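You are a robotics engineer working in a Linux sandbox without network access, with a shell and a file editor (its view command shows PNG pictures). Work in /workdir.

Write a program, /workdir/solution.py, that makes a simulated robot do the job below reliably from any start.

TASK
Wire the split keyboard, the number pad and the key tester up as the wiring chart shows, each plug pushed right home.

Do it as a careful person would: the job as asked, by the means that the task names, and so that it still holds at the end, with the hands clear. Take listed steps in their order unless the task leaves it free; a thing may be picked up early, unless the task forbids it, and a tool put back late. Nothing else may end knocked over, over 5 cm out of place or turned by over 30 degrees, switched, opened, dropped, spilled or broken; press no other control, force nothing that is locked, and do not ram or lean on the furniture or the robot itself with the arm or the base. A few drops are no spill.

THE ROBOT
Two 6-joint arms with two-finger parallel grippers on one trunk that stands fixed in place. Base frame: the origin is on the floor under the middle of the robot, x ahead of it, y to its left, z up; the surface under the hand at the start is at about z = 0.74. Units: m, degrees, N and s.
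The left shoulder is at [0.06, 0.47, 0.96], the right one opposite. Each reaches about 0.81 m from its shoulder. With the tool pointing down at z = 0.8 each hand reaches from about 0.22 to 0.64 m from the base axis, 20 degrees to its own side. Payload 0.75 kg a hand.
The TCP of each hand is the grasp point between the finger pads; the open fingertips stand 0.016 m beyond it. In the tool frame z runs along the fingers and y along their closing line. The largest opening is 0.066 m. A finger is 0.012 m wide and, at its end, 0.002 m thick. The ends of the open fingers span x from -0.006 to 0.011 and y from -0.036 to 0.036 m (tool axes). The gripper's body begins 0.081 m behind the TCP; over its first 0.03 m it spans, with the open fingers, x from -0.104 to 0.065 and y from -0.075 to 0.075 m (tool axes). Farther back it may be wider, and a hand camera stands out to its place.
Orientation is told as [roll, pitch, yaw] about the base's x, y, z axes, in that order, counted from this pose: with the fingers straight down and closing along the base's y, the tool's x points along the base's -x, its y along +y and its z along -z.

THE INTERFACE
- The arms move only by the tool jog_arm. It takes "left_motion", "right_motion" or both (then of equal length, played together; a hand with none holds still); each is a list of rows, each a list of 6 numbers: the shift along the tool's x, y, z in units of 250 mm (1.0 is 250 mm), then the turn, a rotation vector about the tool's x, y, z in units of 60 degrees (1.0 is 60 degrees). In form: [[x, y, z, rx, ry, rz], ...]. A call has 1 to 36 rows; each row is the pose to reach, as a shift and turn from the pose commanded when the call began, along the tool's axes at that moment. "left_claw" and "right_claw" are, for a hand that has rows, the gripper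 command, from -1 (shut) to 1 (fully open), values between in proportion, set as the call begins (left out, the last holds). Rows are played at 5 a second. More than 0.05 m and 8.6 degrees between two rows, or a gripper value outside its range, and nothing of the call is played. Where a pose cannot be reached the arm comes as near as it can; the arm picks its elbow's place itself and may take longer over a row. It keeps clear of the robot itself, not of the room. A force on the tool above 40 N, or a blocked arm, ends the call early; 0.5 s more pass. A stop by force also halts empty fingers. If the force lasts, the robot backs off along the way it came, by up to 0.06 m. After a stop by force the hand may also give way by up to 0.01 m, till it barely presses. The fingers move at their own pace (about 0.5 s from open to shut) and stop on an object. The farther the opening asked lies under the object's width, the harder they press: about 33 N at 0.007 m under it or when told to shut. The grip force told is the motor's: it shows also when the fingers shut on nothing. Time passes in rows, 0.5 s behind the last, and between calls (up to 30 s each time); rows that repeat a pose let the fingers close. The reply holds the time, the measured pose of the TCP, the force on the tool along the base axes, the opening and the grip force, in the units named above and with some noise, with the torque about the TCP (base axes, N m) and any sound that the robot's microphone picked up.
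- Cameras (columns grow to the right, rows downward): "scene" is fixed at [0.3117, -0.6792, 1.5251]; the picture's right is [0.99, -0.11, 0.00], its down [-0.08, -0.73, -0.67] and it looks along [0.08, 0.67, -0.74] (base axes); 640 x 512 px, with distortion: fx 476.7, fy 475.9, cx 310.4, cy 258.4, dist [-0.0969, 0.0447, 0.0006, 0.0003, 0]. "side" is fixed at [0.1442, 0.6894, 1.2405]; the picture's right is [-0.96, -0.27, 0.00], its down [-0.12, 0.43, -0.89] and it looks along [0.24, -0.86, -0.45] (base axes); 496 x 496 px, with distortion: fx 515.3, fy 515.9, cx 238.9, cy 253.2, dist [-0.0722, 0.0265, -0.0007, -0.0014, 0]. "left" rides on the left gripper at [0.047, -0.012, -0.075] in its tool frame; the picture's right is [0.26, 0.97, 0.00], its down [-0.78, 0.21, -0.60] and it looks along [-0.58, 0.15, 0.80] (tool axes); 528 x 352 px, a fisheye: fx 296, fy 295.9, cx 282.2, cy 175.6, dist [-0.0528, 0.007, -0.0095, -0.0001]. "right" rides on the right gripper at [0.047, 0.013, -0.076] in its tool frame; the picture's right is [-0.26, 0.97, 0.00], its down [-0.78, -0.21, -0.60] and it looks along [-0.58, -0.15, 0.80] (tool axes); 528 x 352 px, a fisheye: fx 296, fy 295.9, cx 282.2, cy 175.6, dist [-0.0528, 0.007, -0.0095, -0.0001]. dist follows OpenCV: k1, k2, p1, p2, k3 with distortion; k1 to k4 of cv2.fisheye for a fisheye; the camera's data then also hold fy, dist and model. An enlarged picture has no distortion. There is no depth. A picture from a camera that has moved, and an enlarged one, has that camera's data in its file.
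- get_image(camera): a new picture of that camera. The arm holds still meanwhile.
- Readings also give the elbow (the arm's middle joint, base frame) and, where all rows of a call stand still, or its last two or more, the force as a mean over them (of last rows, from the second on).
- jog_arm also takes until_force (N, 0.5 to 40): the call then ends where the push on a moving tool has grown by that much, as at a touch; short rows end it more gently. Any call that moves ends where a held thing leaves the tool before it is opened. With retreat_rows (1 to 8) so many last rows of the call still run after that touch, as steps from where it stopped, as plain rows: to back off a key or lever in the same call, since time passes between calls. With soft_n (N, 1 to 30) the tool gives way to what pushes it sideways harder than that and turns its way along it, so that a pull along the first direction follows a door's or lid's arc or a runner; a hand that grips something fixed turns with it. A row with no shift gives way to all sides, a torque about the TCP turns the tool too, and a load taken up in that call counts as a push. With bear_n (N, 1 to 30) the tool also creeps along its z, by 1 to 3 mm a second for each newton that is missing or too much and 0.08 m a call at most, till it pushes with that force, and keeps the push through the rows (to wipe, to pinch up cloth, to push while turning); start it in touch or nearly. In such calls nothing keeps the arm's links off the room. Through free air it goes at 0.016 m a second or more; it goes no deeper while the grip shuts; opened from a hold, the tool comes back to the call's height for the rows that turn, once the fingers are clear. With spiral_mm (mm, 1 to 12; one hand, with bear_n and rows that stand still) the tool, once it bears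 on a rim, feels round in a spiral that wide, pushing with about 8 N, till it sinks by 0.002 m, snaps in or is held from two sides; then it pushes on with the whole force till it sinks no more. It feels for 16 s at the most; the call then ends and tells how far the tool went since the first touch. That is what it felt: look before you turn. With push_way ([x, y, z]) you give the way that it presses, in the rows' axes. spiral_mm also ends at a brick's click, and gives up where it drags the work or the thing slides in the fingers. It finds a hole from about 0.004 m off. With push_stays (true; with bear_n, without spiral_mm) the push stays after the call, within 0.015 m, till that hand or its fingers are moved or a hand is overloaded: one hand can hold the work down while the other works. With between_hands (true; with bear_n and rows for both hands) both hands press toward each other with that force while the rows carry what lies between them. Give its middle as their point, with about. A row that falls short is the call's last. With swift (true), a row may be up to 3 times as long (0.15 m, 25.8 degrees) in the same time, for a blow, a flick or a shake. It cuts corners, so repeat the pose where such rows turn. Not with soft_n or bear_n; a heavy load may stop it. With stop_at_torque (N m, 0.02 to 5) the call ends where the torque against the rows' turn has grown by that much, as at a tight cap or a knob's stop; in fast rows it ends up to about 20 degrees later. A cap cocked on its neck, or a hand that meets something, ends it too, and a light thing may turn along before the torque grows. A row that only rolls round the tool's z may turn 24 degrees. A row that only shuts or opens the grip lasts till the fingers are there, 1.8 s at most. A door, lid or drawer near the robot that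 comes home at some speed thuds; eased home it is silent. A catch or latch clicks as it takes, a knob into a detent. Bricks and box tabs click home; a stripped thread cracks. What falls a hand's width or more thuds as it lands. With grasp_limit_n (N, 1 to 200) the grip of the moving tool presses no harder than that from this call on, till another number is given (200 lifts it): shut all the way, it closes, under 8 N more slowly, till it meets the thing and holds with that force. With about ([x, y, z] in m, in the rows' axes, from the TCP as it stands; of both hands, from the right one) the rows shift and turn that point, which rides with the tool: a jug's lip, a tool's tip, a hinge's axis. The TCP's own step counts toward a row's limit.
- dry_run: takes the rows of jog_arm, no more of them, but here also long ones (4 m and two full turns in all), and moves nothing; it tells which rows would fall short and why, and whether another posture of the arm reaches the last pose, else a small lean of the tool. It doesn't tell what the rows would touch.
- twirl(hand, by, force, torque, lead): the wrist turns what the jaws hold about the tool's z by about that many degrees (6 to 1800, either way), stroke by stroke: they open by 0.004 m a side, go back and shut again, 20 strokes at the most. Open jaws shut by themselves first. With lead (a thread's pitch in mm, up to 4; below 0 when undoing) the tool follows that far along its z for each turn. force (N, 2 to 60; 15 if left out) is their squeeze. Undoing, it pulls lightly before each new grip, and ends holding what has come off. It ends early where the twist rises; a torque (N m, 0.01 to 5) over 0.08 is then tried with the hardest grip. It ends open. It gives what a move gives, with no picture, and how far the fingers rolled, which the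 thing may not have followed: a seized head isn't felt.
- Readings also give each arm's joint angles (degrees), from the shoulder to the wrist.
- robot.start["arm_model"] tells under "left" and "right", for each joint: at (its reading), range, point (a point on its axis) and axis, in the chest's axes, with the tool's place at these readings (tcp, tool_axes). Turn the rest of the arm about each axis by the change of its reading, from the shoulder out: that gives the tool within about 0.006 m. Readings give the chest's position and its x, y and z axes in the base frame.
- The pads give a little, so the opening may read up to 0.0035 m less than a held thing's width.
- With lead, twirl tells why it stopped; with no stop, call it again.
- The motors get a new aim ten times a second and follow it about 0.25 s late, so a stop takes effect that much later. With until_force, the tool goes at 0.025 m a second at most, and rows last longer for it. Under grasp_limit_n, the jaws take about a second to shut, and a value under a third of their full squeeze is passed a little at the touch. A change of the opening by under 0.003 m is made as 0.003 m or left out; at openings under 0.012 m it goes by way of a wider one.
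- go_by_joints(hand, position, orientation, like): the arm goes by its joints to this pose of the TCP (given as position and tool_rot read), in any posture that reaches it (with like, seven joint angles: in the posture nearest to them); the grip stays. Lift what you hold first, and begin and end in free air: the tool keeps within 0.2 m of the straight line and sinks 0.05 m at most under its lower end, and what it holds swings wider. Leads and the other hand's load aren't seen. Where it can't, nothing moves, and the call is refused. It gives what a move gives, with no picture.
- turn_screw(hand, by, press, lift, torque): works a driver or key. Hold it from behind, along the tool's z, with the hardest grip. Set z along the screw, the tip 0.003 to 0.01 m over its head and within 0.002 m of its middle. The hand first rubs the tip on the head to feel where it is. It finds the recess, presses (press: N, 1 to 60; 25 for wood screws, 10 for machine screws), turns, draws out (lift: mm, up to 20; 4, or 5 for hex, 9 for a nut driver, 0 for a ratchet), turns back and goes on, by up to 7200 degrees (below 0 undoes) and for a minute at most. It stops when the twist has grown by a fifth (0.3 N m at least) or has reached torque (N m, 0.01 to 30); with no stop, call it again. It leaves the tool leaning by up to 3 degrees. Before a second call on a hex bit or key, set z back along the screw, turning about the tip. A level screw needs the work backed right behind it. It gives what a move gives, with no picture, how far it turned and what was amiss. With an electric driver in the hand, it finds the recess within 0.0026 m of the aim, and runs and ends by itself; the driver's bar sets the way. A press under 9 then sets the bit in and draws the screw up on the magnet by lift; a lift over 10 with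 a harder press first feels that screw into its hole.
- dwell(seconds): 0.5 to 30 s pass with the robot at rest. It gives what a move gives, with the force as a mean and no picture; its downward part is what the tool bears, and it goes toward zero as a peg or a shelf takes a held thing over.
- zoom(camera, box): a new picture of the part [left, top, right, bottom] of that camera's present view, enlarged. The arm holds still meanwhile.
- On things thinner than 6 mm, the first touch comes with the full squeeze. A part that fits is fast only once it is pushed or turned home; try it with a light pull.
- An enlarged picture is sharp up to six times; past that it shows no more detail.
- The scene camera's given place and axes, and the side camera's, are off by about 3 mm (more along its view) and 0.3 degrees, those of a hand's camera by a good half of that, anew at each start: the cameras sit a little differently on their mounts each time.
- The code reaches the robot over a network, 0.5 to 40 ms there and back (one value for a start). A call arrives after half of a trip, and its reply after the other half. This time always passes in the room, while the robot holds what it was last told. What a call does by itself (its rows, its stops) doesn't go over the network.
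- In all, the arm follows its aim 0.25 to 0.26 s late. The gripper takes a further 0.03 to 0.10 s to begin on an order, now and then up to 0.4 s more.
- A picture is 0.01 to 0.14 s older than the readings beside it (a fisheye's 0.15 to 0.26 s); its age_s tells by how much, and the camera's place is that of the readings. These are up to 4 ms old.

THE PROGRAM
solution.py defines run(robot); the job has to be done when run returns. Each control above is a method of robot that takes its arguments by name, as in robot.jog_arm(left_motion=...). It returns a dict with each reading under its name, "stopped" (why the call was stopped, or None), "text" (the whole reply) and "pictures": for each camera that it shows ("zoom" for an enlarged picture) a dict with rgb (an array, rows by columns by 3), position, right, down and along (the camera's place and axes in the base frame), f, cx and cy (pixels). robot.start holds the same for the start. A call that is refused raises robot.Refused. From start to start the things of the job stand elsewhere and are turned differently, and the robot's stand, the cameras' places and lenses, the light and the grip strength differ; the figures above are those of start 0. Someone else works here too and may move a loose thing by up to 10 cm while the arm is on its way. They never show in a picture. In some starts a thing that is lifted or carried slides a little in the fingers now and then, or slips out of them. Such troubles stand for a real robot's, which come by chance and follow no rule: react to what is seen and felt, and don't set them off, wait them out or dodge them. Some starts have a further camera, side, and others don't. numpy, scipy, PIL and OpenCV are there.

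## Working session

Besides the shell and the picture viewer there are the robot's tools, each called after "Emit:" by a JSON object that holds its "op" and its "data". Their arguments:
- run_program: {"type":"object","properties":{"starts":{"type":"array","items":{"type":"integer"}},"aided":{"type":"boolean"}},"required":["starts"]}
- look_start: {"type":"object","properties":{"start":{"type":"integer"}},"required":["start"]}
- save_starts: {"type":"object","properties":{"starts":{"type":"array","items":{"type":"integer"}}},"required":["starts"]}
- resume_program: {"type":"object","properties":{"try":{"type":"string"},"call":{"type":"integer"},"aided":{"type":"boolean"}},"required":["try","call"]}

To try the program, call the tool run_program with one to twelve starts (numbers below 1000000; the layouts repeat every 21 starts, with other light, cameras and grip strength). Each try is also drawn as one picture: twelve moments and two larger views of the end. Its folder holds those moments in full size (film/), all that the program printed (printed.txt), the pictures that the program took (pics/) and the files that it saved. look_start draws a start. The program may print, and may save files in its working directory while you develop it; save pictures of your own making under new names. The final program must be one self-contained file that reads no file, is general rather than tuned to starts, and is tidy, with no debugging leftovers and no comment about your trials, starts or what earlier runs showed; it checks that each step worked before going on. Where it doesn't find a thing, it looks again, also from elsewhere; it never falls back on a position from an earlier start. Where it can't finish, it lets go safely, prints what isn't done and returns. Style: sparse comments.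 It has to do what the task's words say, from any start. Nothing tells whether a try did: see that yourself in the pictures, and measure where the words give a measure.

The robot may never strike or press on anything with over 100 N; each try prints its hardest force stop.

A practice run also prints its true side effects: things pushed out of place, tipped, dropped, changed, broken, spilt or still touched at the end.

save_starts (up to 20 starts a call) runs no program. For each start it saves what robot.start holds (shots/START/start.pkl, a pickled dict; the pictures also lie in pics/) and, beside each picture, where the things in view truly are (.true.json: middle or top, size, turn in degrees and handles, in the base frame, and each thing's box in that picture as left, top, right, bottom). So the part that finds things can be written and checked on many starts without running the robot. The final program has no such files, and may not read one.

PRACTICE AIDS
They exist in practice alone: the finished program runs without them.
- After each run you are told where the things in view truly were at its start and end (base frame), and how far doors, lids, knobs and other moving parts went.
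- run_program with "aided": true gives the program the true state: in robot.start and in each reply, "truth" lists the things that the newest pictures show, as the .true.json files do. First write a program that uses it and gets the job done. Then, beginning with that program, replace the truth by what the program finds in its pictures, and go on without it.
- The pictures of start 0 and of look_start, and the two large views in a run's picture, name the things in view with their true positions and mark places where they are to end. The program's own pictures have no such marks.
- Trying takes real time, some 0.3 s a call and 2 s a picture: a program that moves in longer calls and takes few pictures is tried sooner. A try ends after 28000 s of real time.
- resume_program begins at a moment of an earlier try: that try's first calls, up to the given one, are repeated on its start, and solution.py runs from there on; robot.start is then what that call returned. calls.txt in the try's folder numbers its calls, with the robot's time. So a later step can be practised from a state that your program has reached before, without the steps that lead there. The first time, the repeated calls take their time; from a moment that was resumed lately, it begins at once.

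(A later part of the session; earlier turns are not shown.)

```bash
cd /workdir; sed -n 1,420p solution.py
```

```text
"""Wires up the split keyboard, the number pad and the key tester as the chart behind them shows.

The devices are slid back against their rail, which holds them. Each plug is then measured with a hand camera, picked up,
steered into its socket by looking past it between the fingers, pushed till it snaps and looked at once more.
"""
import re
from collections import Counter
from functools import cached_property, lru_cache
from heapq import heappop, heappush
from itertools import combinations, groupby, permutations, product

import cv2
import numpy as np
from scipy.ndimage import gaussian_filter1d
from scipy.spatial.transform import Rotation

MM = 1e-3
TABLE = 0.74
EYE = np.eye(3)
UP = EYE[2]
FINGERS_DOWN = np.diag([-1.0, 1.0, -1.0])
inv = np.linalg.inv
norm = np.linalg.norm


def frame(R=EYE, p=(0, 0, 0)):
    T = np.eye(4)
    T[:3, :3], T[:3, 3] = R, p
    return T


def shift(x=0.0, y=0.0, z=0.0):
    return frame(p=(x, y, z))


def turned(vector):
    return cv2.Rodrigues(np.array(vector, float))[0]


def turn_of(R):
    return Rotation.from_matrix(R).as_rotvec()


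def euler(roll=0.0, pitch=0.0, yaw=0.0):
    return Rotation.from_euler('xyz', [roll, pitch, yaw], degrees=True).as_matrix()


def angles(T):
    return Rotation.from_matrix(T[:3, :3]).as_euler('xyz', degrees=True)


def heading(T):
    return float(np.degrees(np.arctan2(T[1, 0], T[0, 0])))


def level(T):
    return frame(euler(yaw=heading(T)), T[:3, 3])


def carry(T, points):
    return np.asarray(points, float) @ T[:3, :3].T + T[:3, 3]


def gap(A, B):
    """Shift and turn from A to B, in A's axes."""
    D = inv(A) @ B
    return np.r_[D[:3, 3], turn_of(D[:3, :3])]


def stepped(T, step):
    return T @ frame(turned(step[3:]), step[:3])


def spread(mm, degrees):
    return np.r_[np.ones(3) * mm * MM, np.ones(3) * np.radians(degrees)]


def unit(v):
    return v / (norm(v, axis=-1, keepdims=True) + 1e-12)


def sample(image, uv, outside=0.0):
    uv = uv.astype(np.float32)
    return cv2.remap(image, uv[..., 0], uv[..., 1], cv2.INTER_LINEAR, borderValue=(outside,) * 3)


class View:
    """A picture with its camera. pose is the camera's frame: x right, y down, z along."""

    def __init__(self, picture, balance=(1, 1, 1)):
        self.rgb = np.asarray(picture['rgb'], np.float32)
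        self.size = np.array(self.rgb.shape[1::-1])
        axes = np.array([picture['right'], picture['down'], picture['along']], float).T
        self.pose = frame(Rotation.from_matrix(axes).as_matrix(), picture['position'])
        self.f = np.array([picture['f'], picture.get('fy', picture['f'])], float)
        self.centre = np.array([picture['cx'], picture['cy']], float)
        self.model, self.dist = picture.get('model'), picture.get('dist')
        self.hidden = np.zeros(self.rgb.shape[:2], np.uint8)
        self.balance, self.tints, self.tool = np.float32(balance), {}, None

    @cached_property
    def grey(self):
        return self.rgb @ np.float32([0.5, 0.4, 0.1])

    @cached_property
    def shade(self):
        return np.log(cv2.GaussianBlur(self.grey, (0, 0), 0.6) + 12)

    @cached_property
    def light(self):
        return self.rgb.max(2)

    def lens(self, points):
        x, y, z = np.moveaxis(np.asarray(points, float), -1, 0)
        k = self.dist
        if self.model == 'fisheye':
            r = np.hypot(x, y) + 1e-12
            a = np.minimum(np.arctan2(r, z), 1.15)
            gain = a * (1 + k[0] * a**2 + k[1] * a**4 + k[2] * a**6 + k[3] * a**8) / r
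            x, y = x * gain, y * gain
        else:
            z = np.maximum(z, MM)
            x, y = x / z, y / z
            if self.model and k is not None:
                r = np.minimum(x * x + y * y, 1.0)
                gain = 1 + k[0] * r + k[1] * r**2 + k[4] * r**3
                x, y = (x * gain + 2 * k[2] * x * y + k[3] * (r + 2 * x * x),
                        y * gain + 2 * k[3] * x * y + k[2] * (r + 2 * y * y))
        return np.stack([x, y], -1) * self.f + self.centre

    def pixels(self, points, T=np.eye(4)):
        return self.lens(carry(inv(self.pose) @ T, points))

    def scale(self, T):
        """Pixels a millimetre at T."""
        return self.f[0] * MM / max(carry(inv(self.pose), T[:3, 3])[2], 0.02)

    def balance_on(self, points):
        """The gains that make the brighter half of these points grey."""
        uv = self.pixels(points)
        colours = sample(self.rgb, uv[None])[0][self.shows(uv)] + 1
        bright = colours[colours.min(1) >= np.median(colours.min(1))]
        return np.median(bright.mean(1, keepdims=True) / bright, axis=0)

    def hide(self, outline, margin=0, mask=None):
        mask = self.hidden if mask is None else mask
        hull = cv2.convexHull(np.clip(outline, -5000, 5000).round().astype(np.int32))
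        cv2.fillConvexPoly(mask, hull, 1)
        if margin >= 1:
            cv2.polylines(mask, [hull], True, 1, int(2 * margin))

    def shows(self, uv, mask=None):
        mask = self.hidden if mask is None else mask
        inside = ((uv >= 3) & (uv <= self.size - 4)).all(-1)
        ij = np.clip(uv.round(), 0, self.size - 1).astype(int)
        return inside & (mask[ij[..., 1], ij[..., 0]] == 0)


def find_edges(image, uv, normals, reach):
    """Where the image falls most steeply along each normal: offset (px) and height of the fall."""
    step = 0.5
    offsets = np.arange(-reach - 4, reach + 4.01, step)
    profile = sample(image, uv[:, None] + normals[:, None] * offsets[:, None], np.nan)
    slope = -np.nan_to_num(gaussian_filter1d(profile, 1.1 / step, axis=1, order=1, truncate=3)) / step
    favour = np.where(np.abs(offsets) <= reach, 1 - 0.4 * (offsets / reach)**2, 0)
    k = np.clip((slope * favour).argmax(1), 1, len(offsets) - 2)
    rows = np.arange(len(k))
    for _ in range(2):
        k = np.clip(k + np.stack([slope[rows, k + d] for d in (-1, 0, 1)]).argmax(0) - 1, 1, len(offsets) - 2)
    a, b, c = (slope[rows, k + d] for d in (-1, 0, 1))
    peak = (b >= a) & (b >= c) & (b > 0)
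    return offsets[k] + step * np.clip(0.5 * (a - c) / (a - 2 * b + c - 1e-9), -1, 1), 3.5 * b * peak


def fit_pose(view, T, match, reaches, prior, leeway):
    """Moves T till its outline lies on the edges that match(T, reach) finds; gives T and the share that fits."""
    share = 0.0
    for reach in reaches:
        points, found, normals, good = match(T, reach)
        if good.sum() < 10:
            return T, 0.0
        points, found, normals = points[good], found[good], normals[good]
        tolerance = max(0.6, reach / 4)
        for k in range(5):
            here = view.pixels(points, T)
            miss = ((found - here) * normals).sum(1)
            J = np.stack([((view.pixels(points, stepped(T, 1e-6 * e)) - here) * normals).sum(1) / 1e-6
                          for e in np.eye(6)], 1)
            width = tolerance * (3, 2, 1, 1, 1)[k]
            weight = 1 / (1 + (miss / width)**2)**2 / (1.5 * tolerance)**2
            H = J.T @ (J * weight[:, None]) + np.diag(leeway**-2.0)
            T = stepped(T, np.linalg.solve(H, J.T @ (weight * miss) + gap(T, prior) / leeway**2))
        miss = ((found - view.pixels(points, T)) * normals).sum(1)
        share = (np.abs(miss) < max(1.0, 0.12 * view.scale(T))).sum() / len(good)
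    return T, share


# Sockets. Frame: middle of the plate, x into the device, z up. Sizes in mm.
PLATE = (20.1, 10.85)
HOLES = {'barrel': (6.65, 6.65), 'usb_a': (13.25, 5.75), 'usb_c': (9.65, 3.7), 'jack': (4.65, 4.65)}
SOCKET_HEIGHTS = {'barrel': 28.5 * MM, 'usb_a': 28.5 * MM, 'usb_c': 14 * MM, 'jack': 14 * MM}
ROUND = ('barrel', 'jack')
HOLE_RISE = 0.3


def on_face(yz, rise=0.0):
    return np.concatenate([np.full(yz.shape[:-1] + (1,), -rise), yz], -1) * MM


def rectangle(size, counts):
    points, normals = [], []
    for side in (-1, 1):
        for axis in (0, 1):
            p, n = np.zeros((2, counts[1 - axis], 2))
            p[:, 1 - axis] = np.linspace(-1, 1, len(p)) * (size[1 - axis] / 2 - min(1.2, size[1] / 8))
            p[:, axis], n[:, axis] = side * size[axis] / 2, side
            points.append(p)
            normals.append(n)
    return np.vstack(points), np.vstack(normals)


def socket_outline(kind):
    """Outline points, and a step from each towards its darker side."""
    p, n = rectangle(PLATE, (30, 16))
    points, steps = [on_face(p)], [on_face(n)]
    if kind in ROUND:
        a = np.linspace(0, 2 * np.pi, 32, endpoint=False)
        n = np.c_[np.cos(a), np.sin(a)]
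        p = n * HOLES[kind] / 2
    elif kind:
        p, n = rectangle(HOLES[kind], (14, 6))
    if kind:
        points.append(on_face(p, HOLE_RISE))
        steps.append(on_face(-n))
    return np.vstack(points), np.vstack(steps)


def socket_pattern(kind, yz):
    y, z = np.abs(yz[..., 0]), np.abs(yz[..., 1])
    w, h = HOLES[kind]
    hole = np.hypot(y, z) < w / 2 if kind in ROUND else (y < w / 2) & (z < h / 2)
    return ((y < PLATE[0] / 2) & (z < PLATE[1] / 2) & ~hole).astype(np.float32)


def face_grid(half_width, low, high, step):
    return np.stack(np.meshgrid(np.arange(-half_width, half_width + 1e-6, step),
                                np.arange(low, high + 1e-6, step)), -1)


def likeness(view, T, kind):
    """Correlation of what shows at T with a socket of this kind, and the share of it that shows."""
    yz = face_grid(12, -7.4, 6.8, 0.3)
    uv = view.pixels(on_face(yz), T)
    seen = view.shows(uv)
    pattern = socket_pattern(kind, yz)[seen]
    if seen.mean() < 0.1 or pattern.std() < 0.1:
        return 0.0, 0.0
    return float(np.nan_to_num(np.corrcoef(sample(view.shade, uv)[seen], pattern)[0, 1])), float(seen.mean())


def fit_socket(view, T, kind, leeway, reach=0.8):
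    points, steps = socket_outline(kind)
    along = np.cross(steps, EYE[0])

    def match(T, reach):
        uv = view.pixels(points, T)
        tangent = view.pixels(points + 0.01 * along, T) - uv
        normals = unit(tangent[:, ::-1] * [1, -1])
        normals *= np.sign(((view.pixels(points + 0.01 * steps, T) - uv) * normals).sum(1))[:, None]
        seen = view.shows(uv)
        if not seen.any():
            return points, uv, normals, seen
        uv, normals = uv[seen], normals[seen]
        offset, fall = find_edges(view.grey, uv, normals, reach)
        found = uv + normals * offset[:, None]
        return points[seen], found, normals, (fall > max(2.5, 0.3 * np.median(fall))) & view.shows(found)

    reaches = np.maximum(np.array([1, 0.6, 0.3, 0.2]) * reach * view.scale(T), [3, 2.5, 2, 2])
    return fit_pose(view, T, match, reaches, T, leeway)


def search_face(view, T, kinds, half_width, half_height, slants, least):
    """Likely sockets in the plane of T, of which at least a given share shows: (correlation, frame), best first."""
    step = 0.5
    yz = face_grid(half_width + 14, -half_height - 9, half_height + 9, step)
    uv = view.pixels(on_face(yz), T)
    seen = view.shows(uv).astype(np.float32)
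    image = sample(cv2.GaussianBlur(view.shade, (0, 0), max(0.5, 0.2 * view.scale(T))), uv)
    image = (image - np.median(image)) * seen
    local = face_grid(14, -9, 9, step)
    best = 0.0
    for slant in slants:
        warped = np.stack([local[..., 0], local[..., 1] - slant * local[..., 0]], -1)
        window = ((np.abs(warped[..., 0]) < 12) & (np.abs(warped[..., 1]) < 7.1)).astype(np.float32)
        count = cv2.matchTemplate(seen, window, cv2.TM_CCORR) + 1e-3
        mean = cv2.matchTemplate(image, window, cv2.TM_CCORR) / count
        variance = cv2.matchTemplate(image**2, window, cv2.TM_CCORR) / count - mean**2
        for kind in kinds:
            pattern = socket_pattern(kind, warped)
            lit = cv2.matchTemplate(seen, pattern, cv2.TM_CCORR) / count
            both = cv2.matchTemplate(image, pattern, cv2.TM_CCORR) / count
            score = (both - mean * lit) / np.sqrt((np.abs(variance) + 0.002) * (np.abs(lit - lit**2) + 0.01))
            best = np.maximum(best, score * (count > least * window.sum()))
    peaks = np.argwhere((best > 0.45) & (best >= cv2.dilate(best, np.ones((9, 17), np.uint8))))
    middle = np.array(local.shape[:2]) // 2
    found = [(float(best[tuple(at)]), T @ shift(*on_face(yz[tuple(at + middle)]))) for at in peaks]
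    return sorted(found, key=lambda item: -item[0])


def find_sockets(view, T, depth, half_width, half_height):
    """All sockets that show whole in a box about T (mm), as (kind, frame)."""
    found, tried, sockets = [], [], []
    for x in np.linspace(-depth, depth, 1 + 2 * int(np.ceil(depth / 14))):
        found += search_face(view, T @ shift(x * MM), ('barrel', 'usb_a', 'usb_c'), half_width, half_height,
                             (-0.2, -0.1, 0, 0.1, 0.2), 0.9)
    for _, S in sorted(found, key=lambda item: -item[0]):
        spot = view.pixels(S[:3, 3])
        if len(tried) >= 8 or any(norm(spot - other) < 4 * view.scale(S) for other in tried):
            continue
        tried.append(spot)
        S, _ = fit_socket(view, S, None, spread(20, [4, 4, 15]), 1.6)
        kind = max(HOLES, key=lambda kind: likeness(view, S, kind)[0])
        S, share = fit_socket(view, S, kind, spread(20, 10), 0.6)
        score, seen = likeness(view, S, kind)
        upright = S[2, 2] > np.cos(np.radians(11)) and abs(S[2, 3] - TABLE - SOCKET_HEIGHTS[kind]) < 0.02
        if share > 0.75 and score > 0.8 and seen > 0.9 and upright:
            if all(norm(S[:3, 3] - other[:3, 3]) > 0.01 for _, other in sockets):
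                sockets.append((kind, S))
    return sockets


# Plugs. Frame: middle of the body's front, x along the pin, z up. Sizes in mm.
BODIES = {'barrel': (26, 11, 11, 2.0), 'usb_a': (26, 16, 9, 1.5), 'usb_c': (26, 13, 8.3, 1.5), 'jack': (26, 10, 10, 2.0)}
PINS = {'barrel': (9, 5.5, 5.5), 'usb_a': (8, 12, 4.5), 'usb_c': (6, 8.4, 2.6), 'jack': (13, 3.5, 3.5)}
SLEEVE = (9.3, 7.2, 5.0)
CORD = 4.0
CABLES = {'red': ('barrel', 'barrel'), 'blue': ('usb_a', 'usb_c'),
          'yellow': ('usb_a', 'usb_c'), 'green': ('jack', 'jack')}
LENGTHS = {'red': 0.34, 'blue': 0.43, 'yellow': 0.34, 'green': 0.35}
TINTS = {'red': (1, -0.6, -0.4), 'yellow': (0.5, 0.5, -1), 'blue': (-0.4, -0.6, 1), 'green': (-0.5, 1, -0.5)}
CORNERS = np.array([[x, y, z] for x in (-1, 1) for y in (-1, 1) for z in (-1, 1)], float)
BALL = unit(np.array([[x, y, z] for x in range(5) for y in range(5) for z in range(5) if x + y + z == 4], float))


def body_points(kind):
    length, width, height, radius = BODIES[kind]
    inner = np.array([length, width, height]) / 2 - radius
    return ((CORNERS[:, None] * (inner + radius * BALL)).reshape(-1, 3) - [length / 2, 0, 0]) * MM


def ring(x, diameter):
    a = np.linspace(0, 2 * np.pi, 24, endpoint=False)
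    return np.c_[np.full(24, x), np.cos(a) * diameter / 2, np.sin(a) * diameter / 2] * MM


def pin_points(kind):
    if kind in ROUND:
        return np.vstack([ring(0, PINS[kind][1]), ring(PINS[kind][0], PINS[kind][1])])
    return (CORNERS + [1, 0, 0]) * PINS[kind] / 2 * MM


def sleeve_points(kind):
    back = -BODIES[kind][0]
    return np.vstack([ring(back, SLEEVE[1]), ring(back - SLEEVE[0], SLEEVE[2])])


def silhouette(view, T, cloud, spacing=0.7):
    """Evenly spaced points on the outline of a convex cloud, their pixels and outward normals."""
    uv = view.pixels(cloud, T)
    hull = cv2.convexHull(uv.astype(np.float32), returnPoints=False)[:, 0]
    hull = np.r_[hull, hull[0]]
    sides = np.diff(uv[hull], axis=0)
    run = np.r_[0, np.cumsum(norm(sides, axis=1) + 1e-9)]
    at = np.arange(0, run[-1], max(1.0, spacing * view.scale(T)))
    k = np.searchsorted(run, at, 'right') - 1
    part = ((at - run[k]) / (run[k + 1] - run[k]))[:, None]
    points = cloud[hull[k]] * (1 - part) + cloud[hull[k + 1]] * part
    here = view.pixels(points, T)
    normals = unit(sides[k][:, ::-1] * [1, -1])
    normals *= np.sign(((here - here.mean(0)) * normals).sum(1))[:, None]
    return points, here, normals


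def tint(view, colour):
    """How much of this colour each pixel has: the amount, and that as a share of its brightness."""
    if colour not in view.tints:
        rgb = view.rgb * view.balance
        r, g, b = np.moveaxis(cv2.GaussianBlur(rgb, (0, 0), 0.8), -1, 0)
        lead = {'red': r - np.maximum(1.25 * g - 0.25 * b, b), 'yellow': 1.1 * np.minimum(r, g) - 0.1 * np.maximum(r, g) - b,
                'blue': b - np.maximum(r, g), 'green': g - np.maximum(r, b)}[colour]
        view.tints[colour] = rgb @ np.float32(TINTS[colour]), lead / (np.maximum(np.maximum(r, g), b) + 10)
    return view.tints[colour]


def has_colour(view, colour, uv):
    """Which pixels have the colour itself, and not just its glow on something near."""
    purity = tint(view, colour)[1]
    return sample(purity, uv) > max(0.2, 0.5 * np.percentile(purity[::2, ::2], 99.7))


def fit_plug(view, T, colour, kind, leeway, reach=2.0):
    """Fits the body's outline and the black sleeve's to the picture."""
    amount, purity = tint(view, colour)
    body, sleeve = body_points(kind), sleeve_points(kind)
    cord = np.vstack([ring(x, CORD) for x in -BODIES[kind][0] - SLEEVE[0] - np.array([0, 5])])

    def edges(T, cloud, image, sign, reach, covers, spacing=0.7):
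        points, uv, normals = silhouette(view, T, cloud, spacing)
        mask = view.hidden.copy()
        for cover in covers:
            view.hide(view.pixels(cover, T), 0.4 * view.scale(T) + reach / 2, mask)
        seen = view.shows(uv, mask)
        points, uv, normals = points[seen], uv[seen], sign * normals[seen]
        if not seen.any():
            return points, uv, normals, seen[seen]
        offset, fall = find_edges(image, uv, normals, reach)
        return points, uv + normals * offset[:, None], normals, fall > 0.25 * np.percentile(fall, 70)

    def match(T, reach):
        scale = view.scale(T)
```

```bash
cd /workdir; sed -n '/^class Wiring/,$p' solution.py | head -330
```

```text
class Wiring:
    def __init__(self, robot):
        self.rig = Rig(robot)
        self.arms, self.look = self.rig.arms, self.rig.look
        self.sockets = [Socket(device, *entry) for device, (_, _, entries) in DEVICES.items() for entry in entries]
        self.surveyed, self.gauged, self.squared, self.rounds, self.snaps, self.pops = False, False, set(), 0, 0, 0
        self.loose, self.clutter, self.misses, self.held, self.trouble = [], [], [], None, None
        self.crossings, self.fumbles, self.on_edge = [], Counter(), Counter()
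        self.twists = {frozenset(pair): () for pair in combinations(CABLES, 2)}

    def having(self, *states):
        return [socket for socket in self.sockets if socket.state in states]

    # Getting about

    def rise(self, arm, height=TABLE + 0.09):
        T = arm.pose()
        if T[2, 3] < height - 0.02:
            arm.step(shift(-0.004, 0, height - T[2, 3]) @ T, force=NO_FORCE, rest=0)

    def fly(self, arm, goal):
        """Takes an empty hand to a goal over the top of the cables; by its joints where the straight way is barred."""
        above = shift(z=max(0.01, TABLE + 0.075 - goal[2, 3])) @ goal
        for by_joints in (False, True):
            self.rise(arm)
            if by_joints or not arm.anchored:
                arm.anchor(shift(z=0.03) @ (arm.as_read(above) if by_joints else arm.reading()))
            via = [above] if norm(arm.pose()[:2, 3] - goal[:2, 3]) > 0.03 else []
            if arm.step(goal, via, claw=WIDE_OPEN) and arm.anchored:
                return
            if self.rig.reply['stopped']:
                raise Setback('the hand was stopped on its way')
        if norm(arm.pose()[:3, 3] - goal[:3, 3]) > 0.03:
            raise Setback('the hand cannot get there')

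    def park(self, arm):
        goal = frame(tool_axes(5), [0.32, arm.sign * 0.36, TABLE + 0.26])
        if norm(arm.pose()[:3, 3] - goal[:3, 3]) > 0.04:
            self.fly(arm, goal)

    def travel(self, arm, goal):
        self.park(self.arms[arm is self.arms[0]])
        self.fly(arm, goal)

    def easiest(self, goal_at):
        """The arm and the pitch that reach goal_at(pitch) best."""
        cost, k, pitch = min((arm.strain(goal_at(pitch)) + ((pitch + 16) / 12)**2, k, pitch)
                             for k, arm in enumerate(self.arms) for pitch in PITCHES[3:])
        if cost == np.inf:
            return self.arms[int(goal_at(0)[1, 3] < 0)], PITCHES[-1]
        return self.arms[k], pitch

    def obstructed(self, tool, opening):
        """Whether the hand would meet the table, a device or a plug that is in."""
        points = carry(tool, hand_points(opening))
        for socket in self.sockets:
            half_width, height, _ = DEVICES[socket.device]
            x, y, z = carry(inv(socket.face()), points).T / MM
            if ((x > -1.5) & (np.abs(y) < half_width + 8) & (z < height + 8)).any():
                return True
            if socket.state != EMPTY and in_fingers(tool, opening, carry(socket.pose, SEATED), True).any():
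                return True
        return points[:len(HAND), 2].min() < TABLE + 0.008

    # The chart and the sockets

    def chart_views(self):
        """Views of the chart behind the row, each with the board's rough plane: the first pictures, then new ones."""
        board = frame(euler(pitch=25), [0.77, 0.04, TABLE + 0.12])
        for picture in self.rig.robot.start['pictures'].values():
            yield View(picture), board
        for aside, arm in product((0.08, -0.1, 0, 0.2, -0.22), self.arms):
            place = np.array([0.32, aside / 2 + 0.15 * arm.sign, TABLE + 0.29 - 0.03 * (self.rounds % 3)])
            x, y, _ = carry(board, [0, aside, 0]) - place
            self.travel(arm, frame(tool_axes(-12, np.degrees(np.arctan2(y, x))), place))
            yield self.look(arm, box_points(shift(y=aside) @ board, 0, 0, 260, 60)), shift(y=aside) @ board

    def study_chart(self):
        for view, board in self.chart_views():
            row = read_chart(view, board, [socket.kind for socket in self.sockets])
            if row:
                for socket, colour in zip(self.sockets, row):
                    socket.colour, socket.sort = colour, (colour, socket.kind)
                return
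        raise Setback('the chart cannot be read')

    def sockets_in(self, arm, view, T, depth, half_width, half_height):
        """The empty sockets about T. They stand upright, which tells the hand's true tilt."""
        found = find_sockets(view, T, depth, half_width, half_height)
        if found:
            weight = 1 if view.scale(T) > 4 else 0.6
            arm.correct(weight * np.mean([turn_of(level(S)[:3, :3] @ S[:3, :3].T) for _, S in found], 0))
        found = [(kind, level(arm.pose() @ inv(view.tool) @ S)) for kind, S in found]
        return found

    def scan(self, arm, x, z, first):
        """One hand's pass along the row. A socket that shows from two places tells the hand's true heading."""
        sightings, errors = [], []
        for y in arm.sign * np.arange(first, -0.02, -0.07):
            self.travel(arm, frame(tool_axes(-8), [x, y, z]))
            T, place = shift(x + 0.15, y, TABLE + 0.021), arm.pose()[:3, 3]
            for kind, S in self.sockets_in(arm, self.look(arm, box_points(T, -56, 56, 78, 27)), T, 56, 68, 22):
                for other_kind, other, before in sightings:
                    seen, true = (other - S)[:3, 3] + place - before, place - before
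                    if other_kind == kind and abs((other - S)[1, 3]) < 0.015 and norm(true) > 0.04:
                        errors.append(np.arctan2(np.cross(seen, true)[2], seen[:2] @ true[:2]))
                sightings.append((kind, S, place))
        error = np.median(errors or [0]) * UP
        arm.correct(error)
        return [(kind, frame(turned(error), place) @ shift(*-place) @ S) for kind, S, place in sightings]

    def survey(self):
        """Looks along the row till every empty socket is found."""
        found, wanted = [], self.having(EMPTY)
        for station in ((0.36, 0.83, 0.4), (0.39, 0.82, 0.43), (0.33, 0.83, 0.37), (0.27, 0.83, 0.45)):
            for kind, S in [sighting for arm in self.arms for sighting in self.scan(arm, *station)]:
                found = [(k, other) for k, other in found if norm(other[:2, 3] - S[:2, 3]) > 0.026] + [(kind, S)]
            found.sort(key=lambda item: -item[1][1, 3])
            if [kind for kind, _ in found] == [socket.kind for socket in wanted]:
                for socket, (_, S) in zip(wanted, found):
                    if socket.pose is not None:
                        self.move_device(socket, S)
                    socket.pose = S
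                self.surveyed = True
                return
        self.surveyed = all(socket.pose is not None for socket in self.sockets)
        raise Setback('not all sockets were found')

    def viewpoint(self, socket, pitch, ahead=0.0, aside=0.0, up=0.0):
        R = tool_axes(pitch, heading(socket.pose))
        height = 0.05 - SOCKET_HEIGHTS[socket.kind] + up
        T = frame(R, carry(socket.pose, [ahead - 0.035, aside, height]) - R @ PAD)
        while self.obstructed(T, WIDE_OPEN):
            T = shift(-0.002, 0, 0.004) @ T
        return T

    def move_device(self, socket, S):
        """Takes S as the socket's pose, and its neighbours along."""
        if socket.pose[0, 3] - S[0, 3] > 0.014 or abs(heading(S) - heading(socket.pose)) > 6:
            self.squared.discard(socket.device)
        change = S @ inv(socket.pose)
        for other in self.sockets:
            if other.device == socket.device:
                other.pose = level(change @ other.pose)

    def see_empty(self, arm, view, socket):
        for kind, S in self.sockets_in(arm, view, socket.pose, 14, 22, 14):
            if kind == socket.kind and abs(S[1, 3] - socket.pose[1, 3]) < (0.021 if kind == 'usb_a' else 0.03):
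                self.move_device(socket, S)
                return True
        return False

    def locate(self, arm, socket, pitch):
        """Measures an empty socket from near by, with the hand that will work on it."""
        for offset in ((0, 0, 0), (0, 0.018, 0.012), (0.015, -0.018, 0.025), (0.02, 0, 0.005)):
            self.travel(arm, self.viewpoint(socket, pitch, *offset))
            if self.see_empty(arm, self.look(arm, box_points(socket.pose, -12, 12, 32, 19)), socket):
                return
        if self.examine(socket) is None:
            self.surveyed = False
        raise Setback(f'{socket.name} is not as it was')

    def square(self, socket):
        """Slides a device back against the rail, which then holds it against the plugs."""
        corner = np.array([FINGER[0, 0], 0, FINGER[0, 1]]) * MM

        def tool_at(pitch, x):
            R, (_, y, z) = tool_axes(pitch), socket.face()[:3, 3]
            return frame(R, [x, y + 0.008 * np.sign(y) * (abs(y) < 0.04), z + 0.019] - R @ corner)

        rail = max(other.face()[0, 3] for other in self.sockets)
        arm, pitch = self.easiest(lambda pitch: tool_at(pitch, rail))
        self.locate(arm, socket, pitch)
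        x = socket.face()[0, 3]
        arm.step(tool_at(pitch, x - 0.016), [shift(z=0.03) @ tool_at(pitch, x - 0.016)], claw=0.038)
        arm.step(tool_at(pitch, x - 0.008))
        force, x = 0, carry(arm.pose(), corner)[0]
        for _ in range(50):
            pushed = arm.step(tool_at(pitch, x + 0.004), force=force * EYE[0], rest=2)
            before, x = x, carry(arm.pose(), corner)[0]
            stuck = x - before < 0.0015
            if not pushed or (stuck and (force >= 17 or arm.value('contact_force')[0] < -27)):
                break
            force += 3.5 * stuck
        arm.step(tool_at(pitch, x - 0.02), [arm.pose()], force=NO_FORCE, rest=0)
        self.move_device(socket, shift(x, *socket.face()[1:3, 3]) @ inv(socket.face()) @ socket.pose)
        self.locate(arm, socket, pitch)
        self.squared.add(socket.device)

    def examine(self, socket):
        """Looks whether a socket is empty or its plug home or standing out; None where nothing could be told."""
        arm, pitch = self.easiest(lambda pitch: self.viewpoint(socket, pitch, 0.018))
        allowed, shortfalls = ((0.65 if socket.kind in ROUND else 0.5) + 0.45 * (socket.pushes > 1)) * MM, []
        for aside, up, radius in ((0, 0, 25), (0.015, 0.015, 25), (-0.015, 0.015, 35), (0, 0.03, 55)):
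            self.travel(arm, self.viewpoint(socket, pitch, 0.018, aside, up))
            view = self.look(arm, box_points(socket.pose, -20 - radius, 6, radius - 3, 12))
            shortfall = self.measure_shortfall(view, socket, radius * MM)
            if shortfall is not None:
                shortfalls.append(shortfall)
                if len(shortfalls) == 2 or not allowed - 0.2 * MM < shortfall < 2.5 * MM:
                    break
            elif not shortfalls and self.see_empty(arm, view, socket):
                socket.state = EMPTY
                return EMPTY
        if not shortfalls:
            return None
        socket.shortfall = np.mean(shortfalls)
        socket.state = HOME if socket.shortfall < allowed else STARTED
        return socket.state

    def measure_shortfall(self, view, socket, radius):
        """How far the plug in a socket stands out from being home; None where no plug shows in it."""
        place = socket.pose[:3, 3]
        floor = Floor(view, place[:2] - radius - [0.045, 0.01], place[:2] + radius + [-0.013, 0.01], place[2])
        places = [T[:3, 3] for _, T in floor.candidates(socket.colour) if norm(T[:3, 3] - place) < radius] + [place]
        starts = [frame(euler(yaw=heading(socket.pose) + yaw), p) @ shift(x * MM)
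                  for x, yaw in ((0, 0), (-5, 0), (5, 0), (0, -10), (0, 10)) for p in places]
        P, share = best_fit(view, starts, socket.sort, spread(6, 4), 3)
        if share < 0.45:
            return None
        hidden = view.hidden.copy()
        for cloud in (body_points(socket.kind), pin_points(socket.kind) * [0.2, 1, 1]):
            view.hide(view.pixels(cloud, P), 0.4 * view.scale(P))
        fits = [fit_socket(view, P @ frame(euler(yaw=yaw), [x, 0, 0]), None, spread(2, [1, 1, 2]), 1.2)
                for x in np.arange(0, socket.pin, 2 * MM) for yaw in (0, heading(inv(P) @ socket.pose))]
        S, plate = max(fits, key=lambda fit: fit[1] + likeness(view, fit[0], socket.kind)[0])
        match, view.hidden = likeness(view, S, socket.kind)[0], hidden
        front, eye = carry(inv(S), [P[:3, 3], view.pose[:3, 3]])
        on_axis = front + (eye - front) * front[2] / (front[2] - eye[2])
        askew = BODIES[socket.kind][1] / 2 * MM * max(0, abs((inv(S) @ P)[1, 0]) - 0.02)
        if plate < 0.6 or match < 0.6 or abs(front[2]) > 4 * MM or abs(on_axis[1]) > 2 * MM:
            return None
        socket.pose = frame(socket.pose[:3, :3], S[:3, 3])
        return askew - on_axis[0]

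    # Loose plugs

    def unplugged(self, view, candidates, colour):
        """The candidates but the plugs that are in; the farther off the camera, the more these may seem out of place."""
        for socket in self.having(HOME):
            if socket.colour == colour:
                seat, scale = view.pixels([-13 * MM, 0, 0], socket.pose), view.scale(socket.pose)
                spots = [view.pixels([-13 * MM, 0, 0], T) for _, T in candidates]
                alike = [(score - norm(spot - seat) / scale / 50 - abs(heading(inv(socket.pose) @ T)) / 60, k)
                         for k, ((score, T), spot) in enumerate(zip(candidates, spots))
                         if norm(spot - seat) < 18 * scale + 0.1 * view.f[0]]
                seen = spots[max(alike)[1]] if alike else seat
                candidates = [candidate for candidate, spot in zip(candidates, spots)
                              if min(norm(spot - seat), norm(spot - seen)) > 21 * scale]
        return candidates

    def plugs_in(self, view, low, high, wanted, leeway, height=TABLE + 5 * MM):
        floor, plugs = Floor(view, low, high, height), []
        for colour, kind in sorted(set(wanted)):
            for score, T in self.unplugged(view, floor.candidates(colour), colour):
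                plugs.append(fit_candidate(view, score, T, (colour, kind), leeway))
        return floor, [plug for plug in plugs if plug]

    def overview(self, arm, place, points, pitch=5):
        """A look from high up, where the hand errs otherwise than near the table."""
        self.travel(arm, frame(tool_axes(pitch), place))
        view = self.look(arm, points)
        view.pose = shift(*arm.high_error) @ view.pose
        return view

    def sweep(self):
        """Looks over the table for the plugs that are still loose."""
        wanted = [socket.sort for socket in self.having(EMPTY)]
        known = np.array([plug.middle()[1] for plug in self.loose if plug.sort in wanted] or [0.4])
        front = max(socket.pose[0, 3] for socket in self.sockets)
        rows = sorted(np.arange(0.36, -0.37, -0.18), key=lambda y: np.abs(known - y).min() > 0.11)
        seen, self.clutter, self.crossings = [], [], []
        for y, x, height in [(y, 0.32, 0.26) for y in rows] + [(y, 0.35, 0.19) for y in np.arange(0.45, -0.46, -0.18)]:
            arm = self.arms[int(y < 0)]
            view = self.overview(arm, [x, y + 0.02 * (self.rounds % 3 - 1), TABLE + height],
                                 box_points(shift(front, y, TABLE), 250 - front / MM, 0, 115, 0))
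            floor, plugs = self.plugs_in(view, (0.21, y - 0.14), (front + 0.008, y + 0.14), wanted,
                                         spread([6, 6, 4], [3, 3, 12]))
            marks = {colour: floor.points[mask][::5] for colour, mask in floor.masks.items()}
            self.clutter += marks.items()
            self.crossings += floor.crossings()
            for plug in plugs:
                plug.quality -= 0.3 * sum(plug.colour == colour and norm(plug.middle() - place) < 0.025
                                          for colour, place in self.misses)
                plug.quality -= 0.6 * (not self.before_row(plug.middle(), 0.05))
                plug.finder, plug.marks = arm, marks
            seen += plugs
            self.loose = []
            for plug in sorted(seen, key=lambda plug: -plug.quality):
                same = [other for other in self.loose if other.colour == plug.colour]
                if (sum(other.kind == plug.kind for other in same) < wanted.count(plug.sort)
                        and all(norm(other.middle() - plug.middle()) > 0.018 for other in same)):
                    self.loose.append(plug)
            if sum(plug.quality > 2.05 for plug in self.loose) == len(wanted):
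                break

    def refind(self, arm, plug, radius, leeway):
        """Measures a plug anew; gives the view and the plug's pose, or None."""
        middle = plug.middle()
        view = self.look(arm, box_points(shift(*middle), -radius - 8, radius, radius, 0))
        reach = (radius + 30) * MM
        _, plugs = self.plugs_in(view, middle[:2] - reach, middle[:2] + reach, [plug.sort], leeway, middle[2])
        plugs = [other for other in plugs if other.sharp and norm(other.middle() - middle) < radius * MM
                 and abs(heading(inv(plug.pose) @ other.pose)) < 35]
        if not plugs:
            return None
        plug.pose = max(plugs, key=lambda other: other.quality - 10 * norm(other.middle() - middle)).pose
        return view, plug.pose

    def fumble(self, plug, what):
        """Counts a failed grasp. After one, the plug is taken higher up; after two, it is pulled away by its cord."""
        self.fumbles[plug.sort] += 1
        return Setback(f'the {plug.colour} plug {what}')

    def hover(self, arm, plug, grasp):
        """Brings the open fingers over a plug; gives the far and the near sighting of it."""
        expected = plug.middle()
        for x, y, z in ((0.008, 0.04, -0.075), (0.015, 0, -0.1), (0.015, -0.03, -0.08)):
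            above = level(plug.pose) @ grasp @ shift(x, arm.sign * y, z)
            self.travel(arm, above if arm.strain(above) < np.inf else level(plug.pose) @ grasp @ shift(z=z))
            far = self.refind(arm, plug, 45, spread([6, 6, 8], [4, 4, 12]))
            if far:
                break
        else:
            self.misses.append((plug.colour, plug.middle()))
            raise self.fumble(plug, 'is not where it was')
        for _ in range(3):
            before = level(plug.pose)
            if not arm.step(shift(z=0.028) @ before @ grasp, [shift(z=0.045) @ before @ grasp], claw=0.044):
                raise self.fumble(plug, 'cannot be reached')
```

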